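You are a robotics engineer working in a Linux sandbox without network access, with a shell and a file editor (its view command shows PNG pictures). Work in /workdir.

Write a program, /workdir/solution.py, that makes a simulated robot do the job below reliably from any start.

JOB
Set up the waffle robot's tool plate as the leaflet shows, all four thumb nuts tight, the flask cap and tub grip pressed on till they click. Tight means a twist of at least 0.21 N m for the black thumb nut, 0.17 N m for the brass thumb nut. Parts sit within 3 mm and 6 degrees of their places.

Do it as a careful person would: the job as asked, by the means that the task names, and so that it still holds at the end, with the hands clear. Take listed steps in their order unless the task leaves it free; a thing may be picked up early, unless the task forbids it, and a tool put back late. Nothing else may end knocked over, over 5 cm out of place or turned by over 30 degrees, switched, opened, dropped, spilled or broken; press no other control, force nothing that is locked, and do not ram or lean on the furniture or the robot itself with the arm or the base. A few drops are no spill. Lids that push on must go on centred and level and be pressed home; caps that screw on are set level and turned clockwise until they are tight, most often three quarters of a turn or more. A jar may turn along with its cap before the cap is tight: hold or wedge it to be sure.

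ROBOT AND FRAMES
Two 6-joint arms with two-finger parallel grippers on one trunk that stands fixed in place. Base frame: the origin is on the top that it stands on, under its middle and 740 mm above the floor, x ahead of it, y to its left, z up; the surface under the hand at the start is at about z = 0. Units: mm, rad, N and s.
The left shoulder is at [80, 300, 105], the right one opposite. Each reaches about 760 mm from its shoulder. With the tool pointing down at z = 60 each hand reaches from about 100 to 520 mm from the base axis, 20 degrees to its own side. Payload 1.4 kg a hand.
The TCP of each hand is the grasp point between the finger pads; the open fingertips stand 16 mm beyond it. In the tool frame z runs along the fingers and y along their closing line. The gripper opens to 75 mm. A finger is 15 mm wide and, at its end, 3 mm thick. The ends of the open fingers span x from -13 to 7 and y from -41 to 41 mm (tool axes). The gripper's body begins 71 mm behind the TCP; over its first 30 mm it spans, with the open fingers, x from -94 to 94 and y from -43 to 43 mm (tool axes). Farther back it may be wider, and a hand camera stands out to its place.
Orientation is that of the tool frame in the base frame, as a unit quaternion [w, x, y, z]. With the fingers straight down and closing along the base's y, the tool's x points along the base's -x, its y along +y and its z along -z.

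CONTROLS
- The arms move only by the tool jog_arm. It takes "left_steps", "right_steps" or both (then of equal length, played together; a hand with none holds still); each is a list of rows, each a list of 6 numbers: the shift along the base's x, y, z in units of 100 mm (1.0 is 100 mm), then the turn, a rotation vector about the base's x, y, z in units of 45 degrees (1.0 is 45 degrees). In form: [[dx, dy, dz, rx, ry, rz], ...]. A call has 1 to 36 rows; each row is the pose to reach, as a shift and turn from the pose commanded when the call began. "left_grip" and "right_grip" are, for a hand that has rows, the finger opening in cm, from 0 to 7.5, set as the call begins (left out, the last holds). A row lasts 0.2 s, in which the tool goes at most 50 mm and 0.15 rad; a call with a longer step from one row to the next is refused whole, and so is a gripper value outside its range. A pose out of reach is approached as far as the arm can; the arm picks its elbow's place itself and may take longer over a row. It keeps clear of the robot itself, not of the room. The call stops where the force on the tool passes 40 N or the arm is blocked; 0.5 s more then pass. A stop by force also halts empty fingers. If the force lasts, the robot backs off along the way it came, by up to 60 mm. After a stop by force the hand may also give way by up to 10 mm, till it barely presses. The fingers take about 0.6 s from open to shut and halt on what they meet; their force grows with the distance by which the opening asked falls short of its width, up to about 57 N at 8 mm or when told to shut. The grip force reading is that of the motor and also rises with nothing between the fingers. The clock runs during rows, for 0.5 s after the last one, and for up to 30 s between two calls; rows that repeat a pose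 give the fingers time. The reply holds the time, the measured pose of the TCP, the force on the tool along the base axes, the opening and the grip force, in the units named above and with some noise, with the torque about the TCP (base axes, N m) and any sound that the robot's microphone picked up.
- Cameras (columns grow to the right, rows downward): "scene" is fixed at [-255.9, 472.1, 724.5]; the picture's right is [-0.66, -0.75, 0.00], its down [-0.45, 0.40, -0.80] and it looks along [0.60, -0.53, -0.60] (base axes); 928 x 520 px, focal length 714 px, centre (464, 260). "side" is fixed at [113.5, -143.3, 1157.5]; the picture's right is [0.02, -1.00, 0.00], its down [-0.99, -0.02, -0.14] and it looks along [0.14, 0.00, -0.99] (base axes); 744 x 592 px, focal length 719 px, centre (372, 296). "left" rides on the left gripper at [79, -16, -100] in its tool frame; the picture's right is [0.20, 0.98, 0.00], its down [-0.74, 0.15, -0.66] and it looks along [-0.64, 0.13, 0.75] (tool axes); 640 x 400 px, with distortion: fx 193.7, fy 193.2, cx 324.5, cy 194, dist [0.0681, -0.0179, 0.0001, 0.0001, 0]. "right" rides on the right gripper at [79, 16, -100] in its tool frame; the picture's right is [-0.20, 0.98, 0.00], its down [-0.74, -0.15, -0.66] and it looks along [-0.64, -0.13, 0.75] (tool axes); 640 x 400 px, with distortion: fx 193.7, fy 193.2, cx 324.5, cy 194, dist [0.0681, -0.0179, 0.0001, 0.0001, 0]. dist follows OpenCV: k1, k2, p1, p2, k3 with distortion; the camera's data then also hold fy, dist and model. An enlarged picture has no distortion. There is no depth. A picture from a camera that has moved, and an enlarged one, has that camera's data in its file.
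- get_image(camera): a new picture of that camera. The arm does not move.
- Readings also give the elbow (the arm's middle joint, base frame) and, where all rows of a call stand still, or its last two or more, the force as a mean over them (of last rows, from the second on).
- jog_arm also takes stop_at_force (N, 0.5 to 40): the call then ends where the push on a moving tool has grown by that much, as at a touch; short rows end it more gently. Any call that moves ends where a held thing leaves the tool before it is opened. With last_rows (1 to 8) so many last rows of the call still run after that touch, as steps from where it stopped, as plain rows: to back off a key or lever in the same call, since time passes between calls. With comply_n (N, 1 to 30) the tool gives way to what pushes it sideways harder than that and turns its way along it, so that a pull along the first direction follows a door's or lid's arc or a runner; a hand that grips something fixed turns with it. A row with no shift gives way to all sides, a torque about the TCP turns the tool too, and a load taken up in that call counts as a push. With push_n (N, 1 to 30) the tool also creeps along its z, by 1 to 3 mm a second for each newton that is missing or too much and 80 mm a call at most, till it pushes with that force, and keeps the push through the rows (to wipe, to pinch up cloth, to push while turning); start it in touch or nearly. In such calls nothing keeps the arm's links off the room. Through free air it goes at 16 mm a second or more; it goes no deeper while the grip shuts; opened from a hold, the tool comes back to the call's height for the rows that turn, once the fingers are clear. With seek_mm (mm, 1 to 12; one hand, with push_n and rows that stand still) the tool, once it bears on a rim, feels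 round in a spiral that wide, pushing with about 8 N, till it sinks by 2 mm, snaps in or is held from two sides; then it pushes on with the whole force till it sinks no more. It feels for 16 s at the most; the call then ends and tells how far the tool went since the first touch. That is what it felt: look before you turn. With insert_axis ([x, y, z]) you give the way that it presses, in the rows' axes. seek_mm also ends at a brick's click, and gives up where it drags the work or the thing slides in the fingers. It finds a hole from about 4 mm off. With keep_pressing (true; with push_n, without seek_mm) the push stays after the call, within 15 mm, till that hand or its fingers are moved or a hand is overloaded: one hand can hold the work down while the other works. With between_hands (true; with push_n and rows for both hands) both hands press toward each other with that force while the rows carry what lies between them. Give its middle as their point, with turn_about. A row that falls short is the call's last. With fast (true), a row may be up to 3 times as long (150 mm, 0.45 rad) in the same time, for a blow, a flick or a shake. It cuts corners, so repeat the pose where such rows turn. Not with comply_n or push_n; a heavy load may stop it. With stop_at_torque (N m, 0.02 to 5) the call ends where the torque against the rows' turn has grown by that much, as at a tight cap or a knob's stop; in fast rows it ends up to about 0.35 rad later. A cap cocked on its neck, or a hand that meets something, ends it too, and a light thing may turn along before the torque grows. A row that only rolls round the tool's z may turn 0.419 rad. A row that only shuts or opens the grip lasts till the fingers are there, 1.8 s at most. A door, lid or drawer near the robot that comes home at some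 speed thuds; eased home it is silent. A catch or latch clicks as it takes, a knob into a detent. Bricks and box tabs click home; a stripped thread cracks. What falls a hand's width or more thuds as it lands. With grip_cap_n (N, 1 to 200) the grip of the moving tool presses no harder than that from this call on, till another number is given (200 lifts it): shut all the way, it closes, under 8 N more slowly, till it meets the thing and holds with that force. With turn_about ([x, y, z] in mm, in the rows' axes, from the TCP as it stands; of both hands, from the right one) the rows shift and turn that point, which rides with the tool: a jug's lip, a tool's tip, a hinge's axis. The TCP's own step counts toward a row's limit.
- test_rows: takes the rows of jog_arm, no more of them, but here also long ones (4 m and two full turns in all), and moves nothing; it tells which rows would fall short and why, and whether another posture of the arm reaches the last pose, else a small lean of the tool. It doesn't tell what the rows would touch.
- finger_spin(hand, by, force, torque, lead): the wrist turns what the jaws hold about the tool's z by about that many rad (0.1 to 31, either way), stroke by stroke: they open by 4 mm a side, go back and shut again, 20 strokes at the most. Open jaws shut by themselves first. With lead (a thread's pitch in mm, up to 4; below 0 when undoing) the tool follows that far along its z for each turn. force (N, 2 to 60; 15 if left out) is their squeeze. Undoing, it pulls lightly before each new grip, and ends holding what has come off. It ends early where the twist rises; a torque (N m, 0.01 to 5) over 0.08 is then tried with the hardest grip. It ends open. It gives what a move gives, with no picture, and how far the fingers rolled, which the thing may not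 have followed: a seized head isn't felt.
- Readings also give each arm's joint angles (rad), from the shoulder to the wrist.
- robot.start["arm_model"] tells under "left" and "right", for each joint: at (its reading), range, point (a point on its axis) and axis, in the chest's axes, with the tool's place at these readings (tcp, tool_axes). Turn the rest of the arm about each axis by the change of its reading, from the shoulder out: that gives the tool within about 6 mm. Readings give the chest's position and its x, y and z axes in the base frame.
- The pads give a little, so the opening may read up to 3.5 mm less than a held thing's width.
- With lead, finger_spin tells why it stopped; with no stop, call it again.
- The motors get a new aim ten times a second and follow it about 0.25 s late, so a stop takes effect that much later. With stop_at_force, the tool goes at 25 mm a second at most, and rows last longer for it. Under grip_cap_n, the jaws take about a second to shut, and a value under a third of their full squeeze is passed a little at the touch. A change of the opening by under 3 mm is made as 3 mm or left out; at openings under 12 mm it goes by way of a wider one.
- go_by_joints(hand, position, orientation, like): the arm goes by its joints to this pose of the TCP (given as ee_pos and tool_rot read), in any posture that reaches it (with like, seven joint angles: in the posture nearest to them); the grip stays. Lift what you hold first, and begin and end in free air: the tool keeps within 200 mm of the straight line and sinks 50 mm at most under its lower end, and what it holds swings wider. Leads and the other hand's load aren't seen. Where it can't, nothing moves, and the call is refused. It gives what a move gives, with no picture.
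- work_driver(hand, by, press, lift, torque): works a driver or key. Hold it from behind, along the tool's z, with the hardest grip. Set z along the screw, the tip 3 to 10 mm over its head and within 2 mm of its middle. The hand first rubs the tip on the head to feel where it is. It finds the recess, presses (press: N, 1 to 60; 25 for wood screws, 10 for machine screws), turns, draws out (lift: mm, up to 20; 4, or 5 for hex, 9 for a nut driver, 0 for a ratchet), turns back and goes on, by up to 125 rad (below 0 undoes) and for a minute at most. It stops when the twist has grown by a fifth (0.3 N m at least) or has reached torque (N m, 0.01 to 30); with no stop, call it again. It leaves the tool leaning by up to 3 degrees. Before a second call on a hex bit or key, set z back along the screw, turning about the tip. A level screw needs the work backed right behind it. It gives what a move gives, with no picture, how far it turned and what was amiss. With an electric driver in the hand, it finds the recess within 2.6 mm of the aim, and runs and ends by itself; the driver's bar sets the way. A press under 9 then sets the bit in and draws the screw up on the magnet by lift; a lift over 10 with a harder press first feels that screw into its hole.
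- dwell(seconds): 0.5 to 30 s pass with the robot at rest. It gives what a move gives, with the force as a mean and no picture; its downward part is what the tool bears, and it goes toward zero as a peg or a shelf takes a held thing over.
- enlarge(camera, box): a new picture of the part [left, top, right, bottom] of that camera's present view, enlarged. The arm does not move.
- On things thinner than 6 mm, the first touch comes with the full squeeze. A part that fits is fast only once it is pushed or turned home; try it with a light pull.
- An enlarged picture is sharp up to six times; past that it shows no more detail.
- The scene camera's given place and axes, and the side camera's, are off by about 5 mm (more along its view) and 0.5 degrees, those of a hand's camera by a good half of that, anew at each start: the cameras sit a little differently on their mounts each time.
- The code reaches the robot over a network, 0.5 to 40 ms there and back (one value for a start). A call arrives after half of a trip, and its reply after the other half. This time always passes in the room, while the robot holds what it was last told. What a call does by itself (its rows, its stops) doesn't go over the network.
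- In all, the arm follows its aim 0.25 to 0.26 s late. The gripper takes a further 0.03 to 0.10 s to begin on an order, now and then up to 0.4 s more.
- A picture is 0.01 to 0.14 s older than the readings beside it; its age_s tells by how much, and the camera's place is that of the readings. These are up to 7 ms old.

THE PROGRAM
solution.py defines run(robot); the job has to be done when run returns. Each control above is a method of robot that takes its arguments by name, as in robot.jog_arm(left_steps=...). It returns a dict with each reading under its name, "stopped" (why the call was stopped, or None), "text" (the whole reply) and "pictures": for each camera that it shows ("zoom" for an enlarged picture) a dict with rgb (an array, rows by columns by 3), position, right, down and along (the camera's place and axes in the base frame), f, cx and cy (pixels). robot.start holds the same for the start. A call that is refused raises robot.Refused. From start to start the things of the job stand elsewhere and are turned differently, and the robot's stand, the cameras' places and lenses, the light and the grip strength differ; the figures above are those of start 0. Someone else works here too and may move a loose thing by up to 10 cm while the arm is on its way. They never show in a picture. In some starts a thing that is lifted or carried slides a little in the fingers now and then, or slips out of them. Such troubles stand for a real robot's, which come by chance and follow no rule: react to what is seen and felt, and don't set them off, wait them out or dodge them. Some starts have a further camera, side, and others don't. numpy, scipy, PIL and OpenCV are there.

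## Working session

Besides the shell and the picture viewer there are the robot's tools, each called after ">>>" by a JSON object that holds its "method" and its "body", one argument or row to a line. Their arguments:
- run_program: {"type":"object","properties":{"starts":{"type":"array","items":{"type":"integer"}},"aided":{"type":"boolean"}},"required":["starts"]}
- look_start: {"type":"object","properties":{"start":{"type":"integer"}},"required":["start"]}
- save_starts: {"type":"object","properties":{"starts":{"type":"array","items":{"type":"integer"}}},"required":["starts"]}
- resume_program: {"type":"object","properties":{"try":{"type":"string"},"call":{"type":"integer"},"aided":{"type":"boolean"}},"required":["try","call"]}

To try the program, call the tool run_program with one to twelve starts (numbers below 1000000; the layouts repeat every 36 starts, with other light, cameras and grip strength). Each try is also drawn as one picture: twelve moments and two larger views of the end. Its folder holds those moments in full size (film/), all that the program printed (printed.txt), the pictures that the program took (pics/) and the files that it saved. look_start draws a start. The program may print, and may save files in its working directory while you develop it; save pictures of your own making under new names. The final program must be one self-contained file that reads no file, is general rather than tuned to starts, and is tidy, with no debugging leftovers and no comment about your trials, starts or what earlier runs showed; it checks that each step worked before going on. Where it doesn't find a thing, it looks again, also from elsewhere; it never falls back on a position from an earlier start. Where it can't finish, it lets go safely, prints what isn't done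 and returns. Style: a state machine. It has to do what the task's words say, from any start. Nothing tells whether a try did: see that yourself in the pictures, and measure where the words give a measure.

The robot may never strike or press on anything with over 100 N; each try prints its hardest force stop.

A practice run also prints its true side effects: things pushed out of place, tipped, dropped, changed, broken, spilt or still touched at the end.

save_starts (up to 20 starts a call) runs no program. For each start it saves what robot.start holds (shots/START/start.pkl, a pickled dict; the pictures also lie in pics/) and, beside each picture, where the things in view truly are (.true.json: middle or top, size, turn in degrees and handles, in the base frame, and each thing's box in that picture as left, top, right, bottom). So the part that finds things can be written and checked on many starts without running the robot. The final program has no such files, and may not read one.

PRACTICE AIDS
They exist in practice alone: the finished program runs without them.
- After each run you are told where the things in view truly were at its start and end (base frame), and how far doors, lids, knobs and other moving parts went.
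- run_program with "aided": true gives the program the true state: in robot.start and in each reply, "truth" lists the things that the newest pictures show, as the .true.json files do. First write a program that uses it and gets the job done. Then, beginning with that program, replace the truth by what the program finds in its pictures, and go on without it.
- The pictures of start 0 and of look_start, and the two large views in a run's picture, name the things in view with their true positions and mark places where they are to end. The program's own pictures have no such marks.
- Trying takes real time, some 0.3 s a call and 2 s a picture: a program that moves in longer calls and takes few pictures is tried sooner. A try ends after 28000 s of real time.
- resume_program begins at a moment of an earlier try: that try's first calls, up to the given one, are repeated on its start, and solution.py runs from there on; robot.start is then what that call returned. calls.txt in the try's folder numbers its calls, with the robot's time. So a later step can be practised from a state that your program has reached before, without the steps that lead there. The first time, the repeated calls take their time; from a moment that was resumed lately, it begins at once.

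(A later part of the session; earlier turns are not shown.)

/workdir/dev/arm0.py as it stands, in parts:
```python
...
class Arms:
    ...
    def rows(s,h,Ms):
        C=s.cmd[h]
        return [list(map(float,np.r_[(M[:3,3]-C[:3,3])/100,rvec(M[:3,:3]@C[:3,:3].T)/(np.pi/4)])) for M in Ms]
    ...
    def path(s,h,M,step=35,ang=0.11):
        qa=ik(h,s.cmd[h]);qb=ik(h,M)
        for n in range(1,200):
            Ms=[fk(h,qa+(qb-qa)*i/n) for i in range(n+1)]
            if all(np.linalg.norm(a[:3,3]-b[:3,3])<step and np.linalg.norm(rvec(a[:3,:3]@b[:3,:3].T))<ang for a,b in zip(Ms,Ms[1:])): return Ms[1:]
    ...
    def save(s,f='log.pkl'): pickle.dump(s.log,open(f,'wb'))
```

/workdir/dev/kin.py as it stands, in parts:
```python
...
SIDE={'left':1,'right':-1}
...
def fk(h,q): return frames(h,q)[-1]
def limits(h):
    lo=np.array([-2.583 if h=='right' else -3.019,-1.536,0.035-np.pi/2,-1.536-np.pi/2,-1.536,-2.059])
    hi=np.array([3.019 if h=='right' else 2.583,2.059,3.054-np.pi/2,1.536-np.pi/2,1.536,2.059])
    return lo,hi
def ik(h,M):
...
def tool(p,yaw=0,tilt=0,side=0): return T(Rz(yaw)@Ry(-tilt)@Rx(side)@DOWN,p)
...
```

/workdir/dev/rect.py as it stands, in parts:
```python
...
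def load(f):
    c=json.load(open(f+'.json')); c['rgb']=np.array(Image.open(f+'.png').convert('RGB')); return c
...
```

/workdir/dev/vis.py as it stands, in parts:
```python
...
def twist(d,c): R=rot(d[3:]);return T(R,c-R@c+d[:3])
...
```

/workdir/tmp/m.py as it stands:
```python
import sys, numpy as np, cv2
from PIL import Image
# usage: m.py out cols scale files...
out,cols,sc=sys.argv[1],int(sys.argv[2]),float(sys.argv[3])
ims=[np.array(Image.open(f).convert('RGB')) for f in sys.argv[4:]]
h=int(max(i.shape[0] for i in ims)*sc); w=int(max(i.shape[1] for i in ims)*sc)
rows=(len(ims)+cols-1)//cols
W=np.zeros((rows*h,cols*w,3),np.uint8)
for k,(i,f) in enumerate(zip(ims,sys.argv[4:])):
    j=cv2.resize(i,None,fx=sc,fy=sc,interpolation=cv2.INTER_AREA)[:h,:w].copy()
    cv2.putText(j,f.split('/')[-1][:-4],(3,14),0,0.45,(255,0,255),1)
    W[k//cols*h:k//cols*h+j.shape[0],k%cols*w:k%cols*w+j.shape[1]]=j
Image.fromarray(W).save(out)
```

```bash
cd /workdir; cat > src/a_geometry.py <<'E'
"""Sets up the waffle robot's tool plate as its leaflet shows.

The parts are found by fitting edge models to the cameras' pictures. One Kalman filter holds
their poses together with the errors of both arms and of all cameras, and every picture refines
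it. A planner picks grasps and stopovers, and a state machine takes the parts through the
leaflet's steps, checking each one. Lengths are in mm and angles in rad.
"""
import itertools
from dataclasses import dataclass, field

import cv2
import numpy as np
from scipy.spatial import ConvexHull
from scipy.spatial.transform import Rotation

# ---------------------------------------------------------------------------------- geometry

DEG = np.pi / 180
X, Y, Z = np.eye(3)


def rot(vector):
    """The rotation matrix of a rotation vector."""
    return cv2.Rodrigues(np.array(vector, float))[0]


def rotvec(matrix):
    """The rotation vector of a rotation matrix or of a pose."""
    return Rotation.from_matrix(matrix[..., :3, :3]).as_rotvec()


def frame(rotation=np.eye(3), origin=(0, 0, 0)):
    pose = np.eye(4)
    pose[:3, :3], pose[:3, 3] = rotation, origin
    return pose


def shift(x=0.0, y=0.0, z=0.0):
    return frame(origin=(x, y, z))


def turn(axis, angle):
    return frame(rot(axis * angle))


def inv(pose):
    rotation = pose[:3, :3].T
    return frame(rotation, -rotation @ pose[:3, 3])


def apply(pose, points):
    return np.asarray(points, float) @ pose[:3, :3].T + pose[:3, 3]


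def nudged(pose, twist):
    """The pose shifted by twist[:3] and turned about its own origin by twist[3:]."""
    return frame(rot(twist[3:]) @ pose[:3, :3], pose[:3, 3] + twist[:3])


def twist_between(start, end):
    """The twist that nudges one pose into another."""
    return np.r_[end[:3, 3] - start[:3, 3], rotvec(end[:3, :3] @ start[:3, :3].T)]


def lever(offset):
    """Takes a twist about one point to the same motion about the point at this offset."""
    x, y, z = offset
    matrix = np.eye(6)
    matrix[:3, 3:] = [[0, z, -y], [-z, 0, x], [y, -x, 0]]
    return matrix


def both(rotation):
    """Turns both halves of a twist into other axes."""
    return np.kron(np.eye(2), rotation[:3, :3])


def heading(pose):
    return np.arctan2(pose[1, 0], pose[0, 0])


def norm(vectors):
    return np.linalg.norm(vectors, axis=-1)


def unit(vectors):
    return vectors / (norm(vectors)[..., None] + 1e-12)


def grid(*axes):
    """All combinations of the values on the axes, one in each row."""
    return np.stack(np.meshgrid(*axes, indexing='ij'), -1).reshape(-1, len(axes)).astype(float)
E
cat > src/b_kinematics.py <<'E'
from a_geometry import *

# -------------------------------------------------------------------------------- kinematics
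# The joints are counted as yaw, shoulder, elbow, pitch, swing and roll. With all at zero the
# upper arm stands upright, the forearm points ahead and the fingers point down.

SIDES = {'left': 1, 'right': -1}
FINGERS_DOWN = np.diag([-1.0, 1.0, -1.0, 1.0])
JOINT_AXES = np.array([Z, Y, Y, Y, X, Z])
UPPER_ARM, FOREARM, WRIST, TCP = 264.0, (245.0, 0.0, 60.0), 74.0, (44.0, 0.0, -166.3)
LINKS = np.array([(0, 0, 0), (20, 0, 0), (0, 0, UPPER_ARM), FOREARM, (0, 0, -WRIST), (0, 0, 0)])
JOINT_LOW = np.array([-2.58, -1.536, -1.536, -3.107, -1.536, -2.059])
JOINT_HIGH = np.array([2.58, 2.059, 1.483, -0.035, 1.536, 2.059])
FLANGE = shift(*TCP) @ FINGERS_DOWN


def shoulder(hand):
    return np.array([60.0, 300.0 * SIDES[hand], 105.0])


def link_frames(hand, joints):
    """The frames of the six links and of the tool."""
    frames = [shift(*shoulder(hand))]
    for axis, link, angle in zip(JOINT_AXES, LINKS, joints):
        frames.append(frames[-1] @ frame(rot(axis * angle), link))
    return frames[1:] + [frames[-1] @ FLANGE]


def tool_pose(hand, joints):
    return link_frames(hand, joints)[-1]


def solve_joints(hand, poses):
    """The joints for one or many tool poses, and how far they keep from their limits."""
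    links = poses @ inv(FLANGE)
    x, y, z = np.moveaxis(links[..., :3, 3] - shoulder(hand), -1, 0)
    yaw = np.arctan2(y, x)
    cos, sin = np.cos(yaw)[..., None], np.sin(yaw)[..., None]
    ahead = cos * links[..., 0, :3] + sin * links[..., 1, :3]
    aside = cos * links[..., 1, :3] - sin * links[..., 0, :3]
    swing = np.arcsin(np.clip(-aside[..., 2], -1, 1))
    roll = np.arctan2(aside[..., 0], aside[..., 1])
    pitch = np.arctan2(ahead[..., 2], links[..., 2, 2])
    out = np.hypot(x, y) - LINKS[1, 0] + WRIST * np.sin(pitch)
    up = z + WRIST * np.cos(pitch)
    forearm = norm(FOREARM)
    cosine = (out ** 2 + up ** 2 - UPPER_ARM ** 2 - forearm ** 2) / (2 * UPPER_ARM * forearm)
    bend = np.arccos(np.clip(cosine, -1, 1))
    lean = np.arctan2(out, up) - np.arctan2(forearm * np.sin(bend),
                                            UPPER_ARM + forearm * np.cos(bend))
    elbow = bend - np.arctan2(FOREARM[0], FOREARM[2])
    joints = np.stack([yaw, lean, elbow, pitch - lean - elbow, swing, roll], -1)
    spare = np.minimum(joints - JOINT_LOW, JOINT_HIGH - joints).min(-1)
    return joints, np.minimum(spare, (bend - 25 * DEG) / 3)


def read_pose(reply, hand):
    rotation = Rotation.from_quat(np.roll(reply[hand + '_tool_rot'], -1)).as_matrix()
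    return frame(rotation, reply[hand + '_ee_pos'])


def camera_mount(hand):
    """The hand camera's frame (right, down, along) in the tool frame."""
    side = SIDES[hand]
    along = unit(np.array([-0.6428, 0.1333 * side, 0.7543]))
    down = unit(np.cross(along, (0.203 * side, 0.9792, 0)))
    return frame(np.c_[np.cross(down, along), down, along], (78.7, -16.3 * side, -99.7))
E
cat > tmp/t.py <<'E'
import sys; sys.path[:0]=['src','dev']
import b_kinematics as K, kin, numpy as np
q=np.array([.3,.4,.1,-.9,.2,1.])
for h in kin.SIDE:
    print(np.abs(K.tool_pose(h,q)-kin.fk(h,q)).max(), K.solve_joints(h,kin.fk(h,q)), K.solve_joints(h,np.array([kin.fk(h,q)]*2))[1])
    print(K.camera_mount(h).round(3))
E
python3 tmp/t.py
cat > solution.py <<'E'
import sys,os; sys.path.insert(0,'/workdir/dev')
from arm0 import *
import cv2
def tiles(robot,cam,base,pts,f):
    R=np.array([base['right'],base['down'],base['along']]);C=(pts-base['position'])@R.T;C=C[C[:,2]>30];n=C[:,:2]/C[:,2:]
    H,W=base['rgb'].shape[:2]
    def px(n):
        if 'dist' in base:
            r=np.minimum((n*n).sum(-1,keepdims=True),3.5);n=n*(1+base['dist'][0]*r+base['dist'][1]*r*r)
        return n*base['f']+(base['cx'],base['cy'])
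    u=px(n);ok=(u>0).all(1)&(u<(W,H)).all(1)
    if cam in SIDE: ok&=(n[:,1]<.35)
    n=n[ok]
    if not len(n): return []
    lo,hi=n.min(0),n.max(0);k=np.ceil((hi-lo)*f/(np.array([W,H])*.97)).astype(int);sz=np.array([W,H])*.97/f;out=[]
    for i in range(k[0]):
        for j in range(k[1]):
            a=lo+(hi-lo-sz)*np.array([i,j])/np.maximum(k-1,1);b=a+sz
            if ((n>a)&(n<b)).all(1).sum()<3: continue
            u=px(np.array([a,b,(a[0],b[1]),(b[0],a[1])]));box=np.r_[np.maximum(u.min(0),0),np.minimum(u.max(0),(W,H))]
            out.append(robot.enlarge(camera=cam,box=[float(x) for x in box])['pictures']['zoom'])
    return out
def run(robot):
    A=Arms(robot);log=[]
    pts=np.array([(x,y,10) for x in range(20,661,20) for y in range(-800,801,20)],float)
    def both(ql,qr):
        Q={'left':np.radians(ql)*[-1,1,1,1,-1,-1],'right':np.radians(qr)};Q0={h:ik(h,A.cmd[h]) for h in SIDE}
        n=max(len(A.path(h,fk(h,Q[h]))) for h in SIDE)
        P={h:[fk(h,Q0[h]+(Q[h]-Q0[h])*min(i/n,1)) for i in range(1,n+3)] for h in SIDE}
        for i in range(0,n+2,30):
            r=robot.jog_arm(left_steps=A.rows('left',P['left'][i:i+30]),right_steps=A.rows('right',P['right'][i:i+30]),left_grip=7.5,right_grip=7.5)
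            for h in SIDE: A.cmd[h]=P[h][i:i+30][-1]
            if r['stopped']: print('!!',r['stopped'])
        A.last=r
    def look(cam):
        b=robot.get_image(camera=cam)['pictures'][cam];d=np.linalg.norm(pts-b['position'],axis=1)
        if cam in SIDE: t=tiles(robot,cam,b,pts[np.linalg.norm(pts[:,:2]-b['position'][:2],axis=1)<480],500)
        else: t=tiles(robot,cam,b,pts,1.25*np.linalg.norm(b['position']-(330,0,0)))
        log.append(dict(cam=cam,base=b,tiles=t,read={k:v for k,v in A.last.items() if k not in('pictures','text')}))
    park=[-75,-25,0,-8,0,0]
    both(park,park)
    for cam in robot.start['pictures']:
        if cam not in SIDE: look(cam)
    mid=[25,0,-10,-6,20,-90];front=[15,10,-20,-6,-20,90];out=[-30,0,-10,-6,-20,90];near=[-5,-25,0,-6,0,0]
    for ql,qr in ((near,near),(out,mid),(front,front),(mid,out)):
        both(ql,qr)
        for h in SIDE: look(h)
    pickle.dump(log,open('log.pkl','wb'));print([len(e['tiles']) for e in log])
E
python3 - <<'E'
import sys; sys.path.insert(0,'/workdir/dev')
from kin import *
for q in ([-75,-25,0,-8,0,0],[25,0,-10,-6,20,-90],[15,10,-20,-6,-20,90],[-30,0,-10,-6,-20,90],[-5,-25,0,-6,0,0]):
    M=fk('right',np.radians(q));print(q,M[:3,3].round(),(M@[79,16,-100,1])[:3].round(),(M[:3,:3]@[-.34,-.07,.94]).round(2))
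E
```

```text
80.58081969214834 (array([ 0.09962756,  0.33965123,  0.31420229, -1.00869961,  0.27407553,
        1.19160057]), np.float64(0.4028317668294803)) [0.40283177 0.40283177]
[[  0.203  -0.739  -0.643  78.7  ]
 [  0.979   0.153   0.133 -16.3  ]
 [ -0.     -0.656   0.754 -99.7  ]
 [  0.      0.      0.      1.   ]]
80.58081969214835 (array([ 0.09962756,  0.33965123,  0.31420229, -1.00869961,  0.27407553,
        1.19160057]), np.float64(0.4028317668294803)) [0.40283177 0.40283177]
[[ -0.203  -0.739  -0.643  78.7  ]
 [  0.979  -0.153  -0.133  16.3  ]
 [  0.     -0.656   0.754 -99.7  ]
 [  0.      0.      0.      1.   ]]
[-75, -25, 0, -8, 0, 0] [ 112. -492.  277.] [  96. -372.  318.] [ 0.14 -0.79 -0.6 ]
[25, 0, -10, -6, 20, -90] [300. -80. 264.] [266. -51. 384.] [ 0.19  0.09 -0.98]
[15, 10, -20, -6, -20, 90] [ 429. -303.  260.] [ 393. -354.  372.] [ 0.33  0.09 -0.94]
[-30, 0, -10, -6, -20, 90] [ 280. -540.  264.] [ 217. -550.  376.] [ 0.3  -0.17 -0.94]
[-5, -25, 0, -6, 0, 0] [ 250. -317.  274.] [ 133. -290.  319.] [ 0.77 -0.14 -0.63]
```

```bash
cd /workdir; sed -i 's/74.0, (44.0, 0.0, -166.3)/74.0, (-44.0, 0.0, -166.3)/' src/b_kinematics.py; python3 tmp/t.py | head -2; sed -i 's/near=\[-5,-25,0,-6,0,0\]/near=[5,-14,0,-6,0,0]/' solution.py
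```

```text
0.0 (array([ 0.3,  0.4,  0.1, -0.9,  0.2,  1. ]), np.float64(0.3314310019787136)) [0.331431 0.331431]
[[  0.203  -0.739  -0.643  78.7  ]
```

>>> {"method": "run_program", "body": {
  "starts": [0,7]
}}

```text
start 0: the program ran to its end; ended at 25 s after 61 calls; force stops 0; side effects: none; picture: runs/007_start0/film.png
truly, at the start (base frame, mm): fork dock middle [314.0, 127.0, 6.0], turned 166.0 degrees; flask holder middle [141.0, -54.0, 18.0], turned -163.0 degrees; tub cradle middle [271.0, -405.0, 8.0], turned 98.0 degrees; fork body middle [505.0, -20.0, 23.0], turned 155.0 degrees; fork skewer middle [426.0, 231.0, 6.0], turned -14.0 degrees; fork skewer middle [514.0, 221.0, 6.0], turned -39.0 degrees; fork clamp middle [475.0, 112.0, 8.0], turned -95.0 degrees; small flask middle [545.0, -540.0, 46.0], turned 49.0 degrees; small batter tub middle [212.0, -540.0, 23.0], turned -19.0 degrees; corded pull block middle [476.0, -190.0, 16.0], turned -13.0 degrees; oil brush middle [542.0, -457.0, 36.0], turned -129.0 degrees; black thumb nut middle [479.0, 48.0, 8.0], turned -101.0 degrees; black thumb nut middle [216.0, 111.0, 8.0], turned 154.0 degrees; black thumb nut middle [158.0, -241.0, 8.0], turned -20.0 degrees; brass thumb nut middle [507.0, -111.0, 8.0], turned -60.0 degrees; flask cap middle [437.0, -118.0, 9.0], turned -78.0 degrees
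truly, at the end (base frame, mm): fork dock middle [314.0, 127.0, 6.0], turned 166.0 degrees; flask holder middle [141.0, -54.0, 18.0], turned -163.0 degrees; tub cradle middle [271.0, -405.0, 8.0], turned 98.0 degrees; fork body middle [505.0, -20.0, 23.0], turned 155.0 degrees; fork skewer middle [426.0, 231.0, 6.0], turned -14.0 degrees; fork skewer middle [514.0, 221.0, 6.0], turned -39.0 degrees; fork clamp middle [475.0, 112.0, 8.0], turned -95.0 degrees; small flask middle [545.0, -540.0, 46.0], turned 49.0 degrees; small batter tub middle [212.0, -540.0, 23.0], turned -19.0 degrees; corded pull block middle [476.0, -190.0, 16.0], turned -13.0 degrees; oil brush middle [542.0, -457.0, 36.0], turned -129.0 degrees; black thumb nut middle [479.0, 48.0, 8.0], turned -101.0 degrees; black thumb nut middle [216.0, 111.0, 8.0], turned 154.0 degrees; black thumb nut middle [158.0, -241.0, 8.0], turned -20.0 degrees; brass thumb nut middle [507.0, -111.0, 8.0], turned -60.0 degrees; flask cap middle [437.0, -118.0, 9.0], turned -78.0 degrees
[4, 6, 6, 6, 4, 4, 4, 4, 4, 4]

start 7: the program ran to its end; ended at 25 s after 69 calls; force stops 0; side effects: none; picture: runs/007_start7/film.png
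truly, at the start (base frame, mm): fork dock middle [186.0, 542.0, 6.0], turned 148.0 degrees; flask holder middle [309.0, 509.0, 18.0], turned -179.0 degrees; tub cradle middle [185.0, 43.0, 8.0], turned -102.0 degrees; fork body middle [80.0, 533.0, 23.0], turned 72.0 degrees; fork skewer middle [420.0, 622.0, 6.0], turned -9.0 degrees; fork skewer middle [288.0, 753.0, 6.0], turned -55.0 degrees; fork clamp middle [510.0, 616.0, 8.0], turned 94.0 degrees; small flask middle [437.0, 251.0, 46.0], turned -51.0 degrees; small batter tub middle [255.0, -138.0, 23.0], turned 154.0 degrees; corded pull block middle [453.0, -175.0, 16.0], turned -8.0 degrees; oil brush middle [496.0, 31.0, 36.0], turned -128.0 degrees; black thumb nut middle [503.0, 399.0, 8.0], turned -24.0 degrees; black thumb nut middle [152.0, 237.0, 8.0], turned -97.0 degrees; black thumb nut middle [461.0, 89.0, 8.0], turned 16.0 degrees; brass thumb nut middle [396.0, 19.0, 8.0], turned -134.0 degrees; flask cap middle [475.0, 157.0, 9.0], turned -34.0 degrees
truly, at the end (base frame, mm): fork dock middle [186.0, 542.0, 6.0], turned 148.0 degrees; flask holder middle [309.0, 509.0, 18.0], turned -179.0 degrees; tub cradle middle [185.0, 43.0, 8.0], turned -102.0 degrees; fork body middle [80.0, 533.0, 23.0], turned 72.0 degrees; fork skewer middle [420.0, 622.0, 6.0], turned -9.0 degrees; fork skewer middle [288.0, 753.0, 6.0], turned -55.0 degrees; fork clamp middle [510.0, 616.0, 8.0], turned 94.0 degrees; small flask middle [437.0, 251.0, 46.0], turned -51.0 degrees; small batter tub middle [255.0, -138.0, 23.0], turned 154.0 degrees; corded pull block middle [453.0, -175.0, 16.0], turned -8.0 degrees; oil brush middle [496.0, 31.0, 36.0], turned -128.0 degrees; black thumb nut middle [503.0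, 399.0, 8.0], turned -24.0 degrees; black thumb nut middle [152.0, 237.0, 8.0], turned -97.0 degrees; black thumb nut middle [461.0, 89.0, 8.0], turned 16.0 degrees; brass thumb nut middle [396.0, 19.0, 8.0], turned -134.0 degrees; flask cap middle [475.0, 157.0, 9.0], turned -34.0 degrees
[9, 9, 6, 6, 4, 4, 4, 4, 4, 4]
```

```bash
cd /workdir; cat > tmp/st.py <<'E'
import sys,pickle,cv2,numpy as np
from PIL import Image
def stitch(e):
    b=e['base'];t=e['tiles'];f=np.median([p['f'] for p in t])
    lo=np.min([(-p['cx']/p['f'],-p['cy']/p['f']) for p in t],0);hi=np.max([((p['rgb'].shape[1]-p['cx'])/p['f'],(p['rgb'].shape[0]-p['cy'])/p['f']) for p in t],0)
    c=-lo*f-.5;size=tuple(((hi-lo)*f).astype(int));K=np.array([[f,0,c[0]],[0,f,c[1]],[0,0,1]])
    def warp(p):
        Kp=np.array([[p['f'],0,p['cx']-.5],[0,p.get('fy',p['f']),p['cy']-.5],[0,0,1]])
        mx,my=cv2.initUndistortRectifyMap(Kp,np.array(p.get('dist',np.zeros(5))),None,K,size,cv2.CV_32F)
        h,w=p['rgb'].shape[:2]
        return cv2.remap(p['rgb'],mx,my,cv2.INTER_CUBIC,borderMode=cv2.BORDER_REPLICATE).astype(np.float32),np.minimum(np.minimum(mx,w-1-mx),np.minimum(my,h-1-my))
    ref,d=warp(b);acc=ref*1e-3;W=np.full(d.shape,1e-3)
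    for p in t:
        im,w=warp(p);m=(w>0)&(d>0)&(ref.max(2)<245)&(im.max(2)<245);g=ref[m].mean(0)/im[m].mean(0);print(e['cam'],g.round(2),end=';')
        w=np.clip(w,0,8);acc+=im*g*w[...,None];W+=w
    print()
    return np.clip(acc/W[...,None],0,255).astype(np.uint8)
L=pickle.load(open(sys.argv[1]+'/log.pkl','rb'))
for i,e in enumerate(L):
    im=stitch(e);Image.fromarray(im).save(f'tmp/p{i}.png')
E
python3 tmp/st.py runs/007_start7; python3 tmp/m.py tmp/a.png 2 0.6 tmp/p[2-9].png;  python3 tmp/m.py tmp/b.png 2 0.45 tmp/p[01].png
```

```text
scene [0.7  0.7  0.72];scene [0.81 0.81 0.81];scene [0.74 0.73 0.73];scene [0.76 0.75 0.75];scene [0.8  0.79 0.78];scene [0.8  0.79 0.77];scene [0.81 0.8  0.79];scene [0.92 0.92 0.92];scene [0.81 0.8  0.79];
side [0.82 0.82 0.81];side [0.81 0.79 0.78];side [0.8  0.79 0.78];side [0.79 0.78 0.76];side [0.84 0.84 0.84];side [0.98 0.98 0.98];side [0.76 0.74 0.72];side [0.77 0.75 0.73];side [0.73 0.72 0.73];
left [0.85 0.83 0.8 ];left [0.86 0.84 0.81];left [0.91 0.9  0.9 ];left [0.79 0.79 0.78];left [0.87 0.86 0.84];left [0.85 0.83 0.81];
right [0.86 0.86 0.86];right [0.84 0.84 0.84];right [0.83 0.82 0.79];right [0.86 0.84 0.81];right [0.82 0.81 0.8 ];right [0.8  0.79 0.77];
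left [0.85 0.84 0.83];left [0.86 0.84 0.82];left [0.77 0.75 0.73];left [0.82 0.8  0.77];
right [0.82 0.81 0.8 ];right [0.86 0.84 0.82];right [0.84 0.83 0.82];right [0.8  0.78 0.75];
left [0.98 0.98 0.99];left [0.77 0.75 0.73];left [0.95 0.95 0.95];left [0.76 0.74 0.72];
right [0.86 0.84 0.82];right [0.79 0.77 0.73];right [0.8  0.79 0.77];right [0.77 0.75 0.73];
left [0.86 0.84 0.81];left [0.84 0.83 0.81];left [0.89 0.87 0.86];left [0.82 0.81 0.8 ];
right [0.68 0.69 0.71];right [0.69 0.7  0.7 ];right [0.6  0.61 0.65];right [0.66 0.65 0.64];
```

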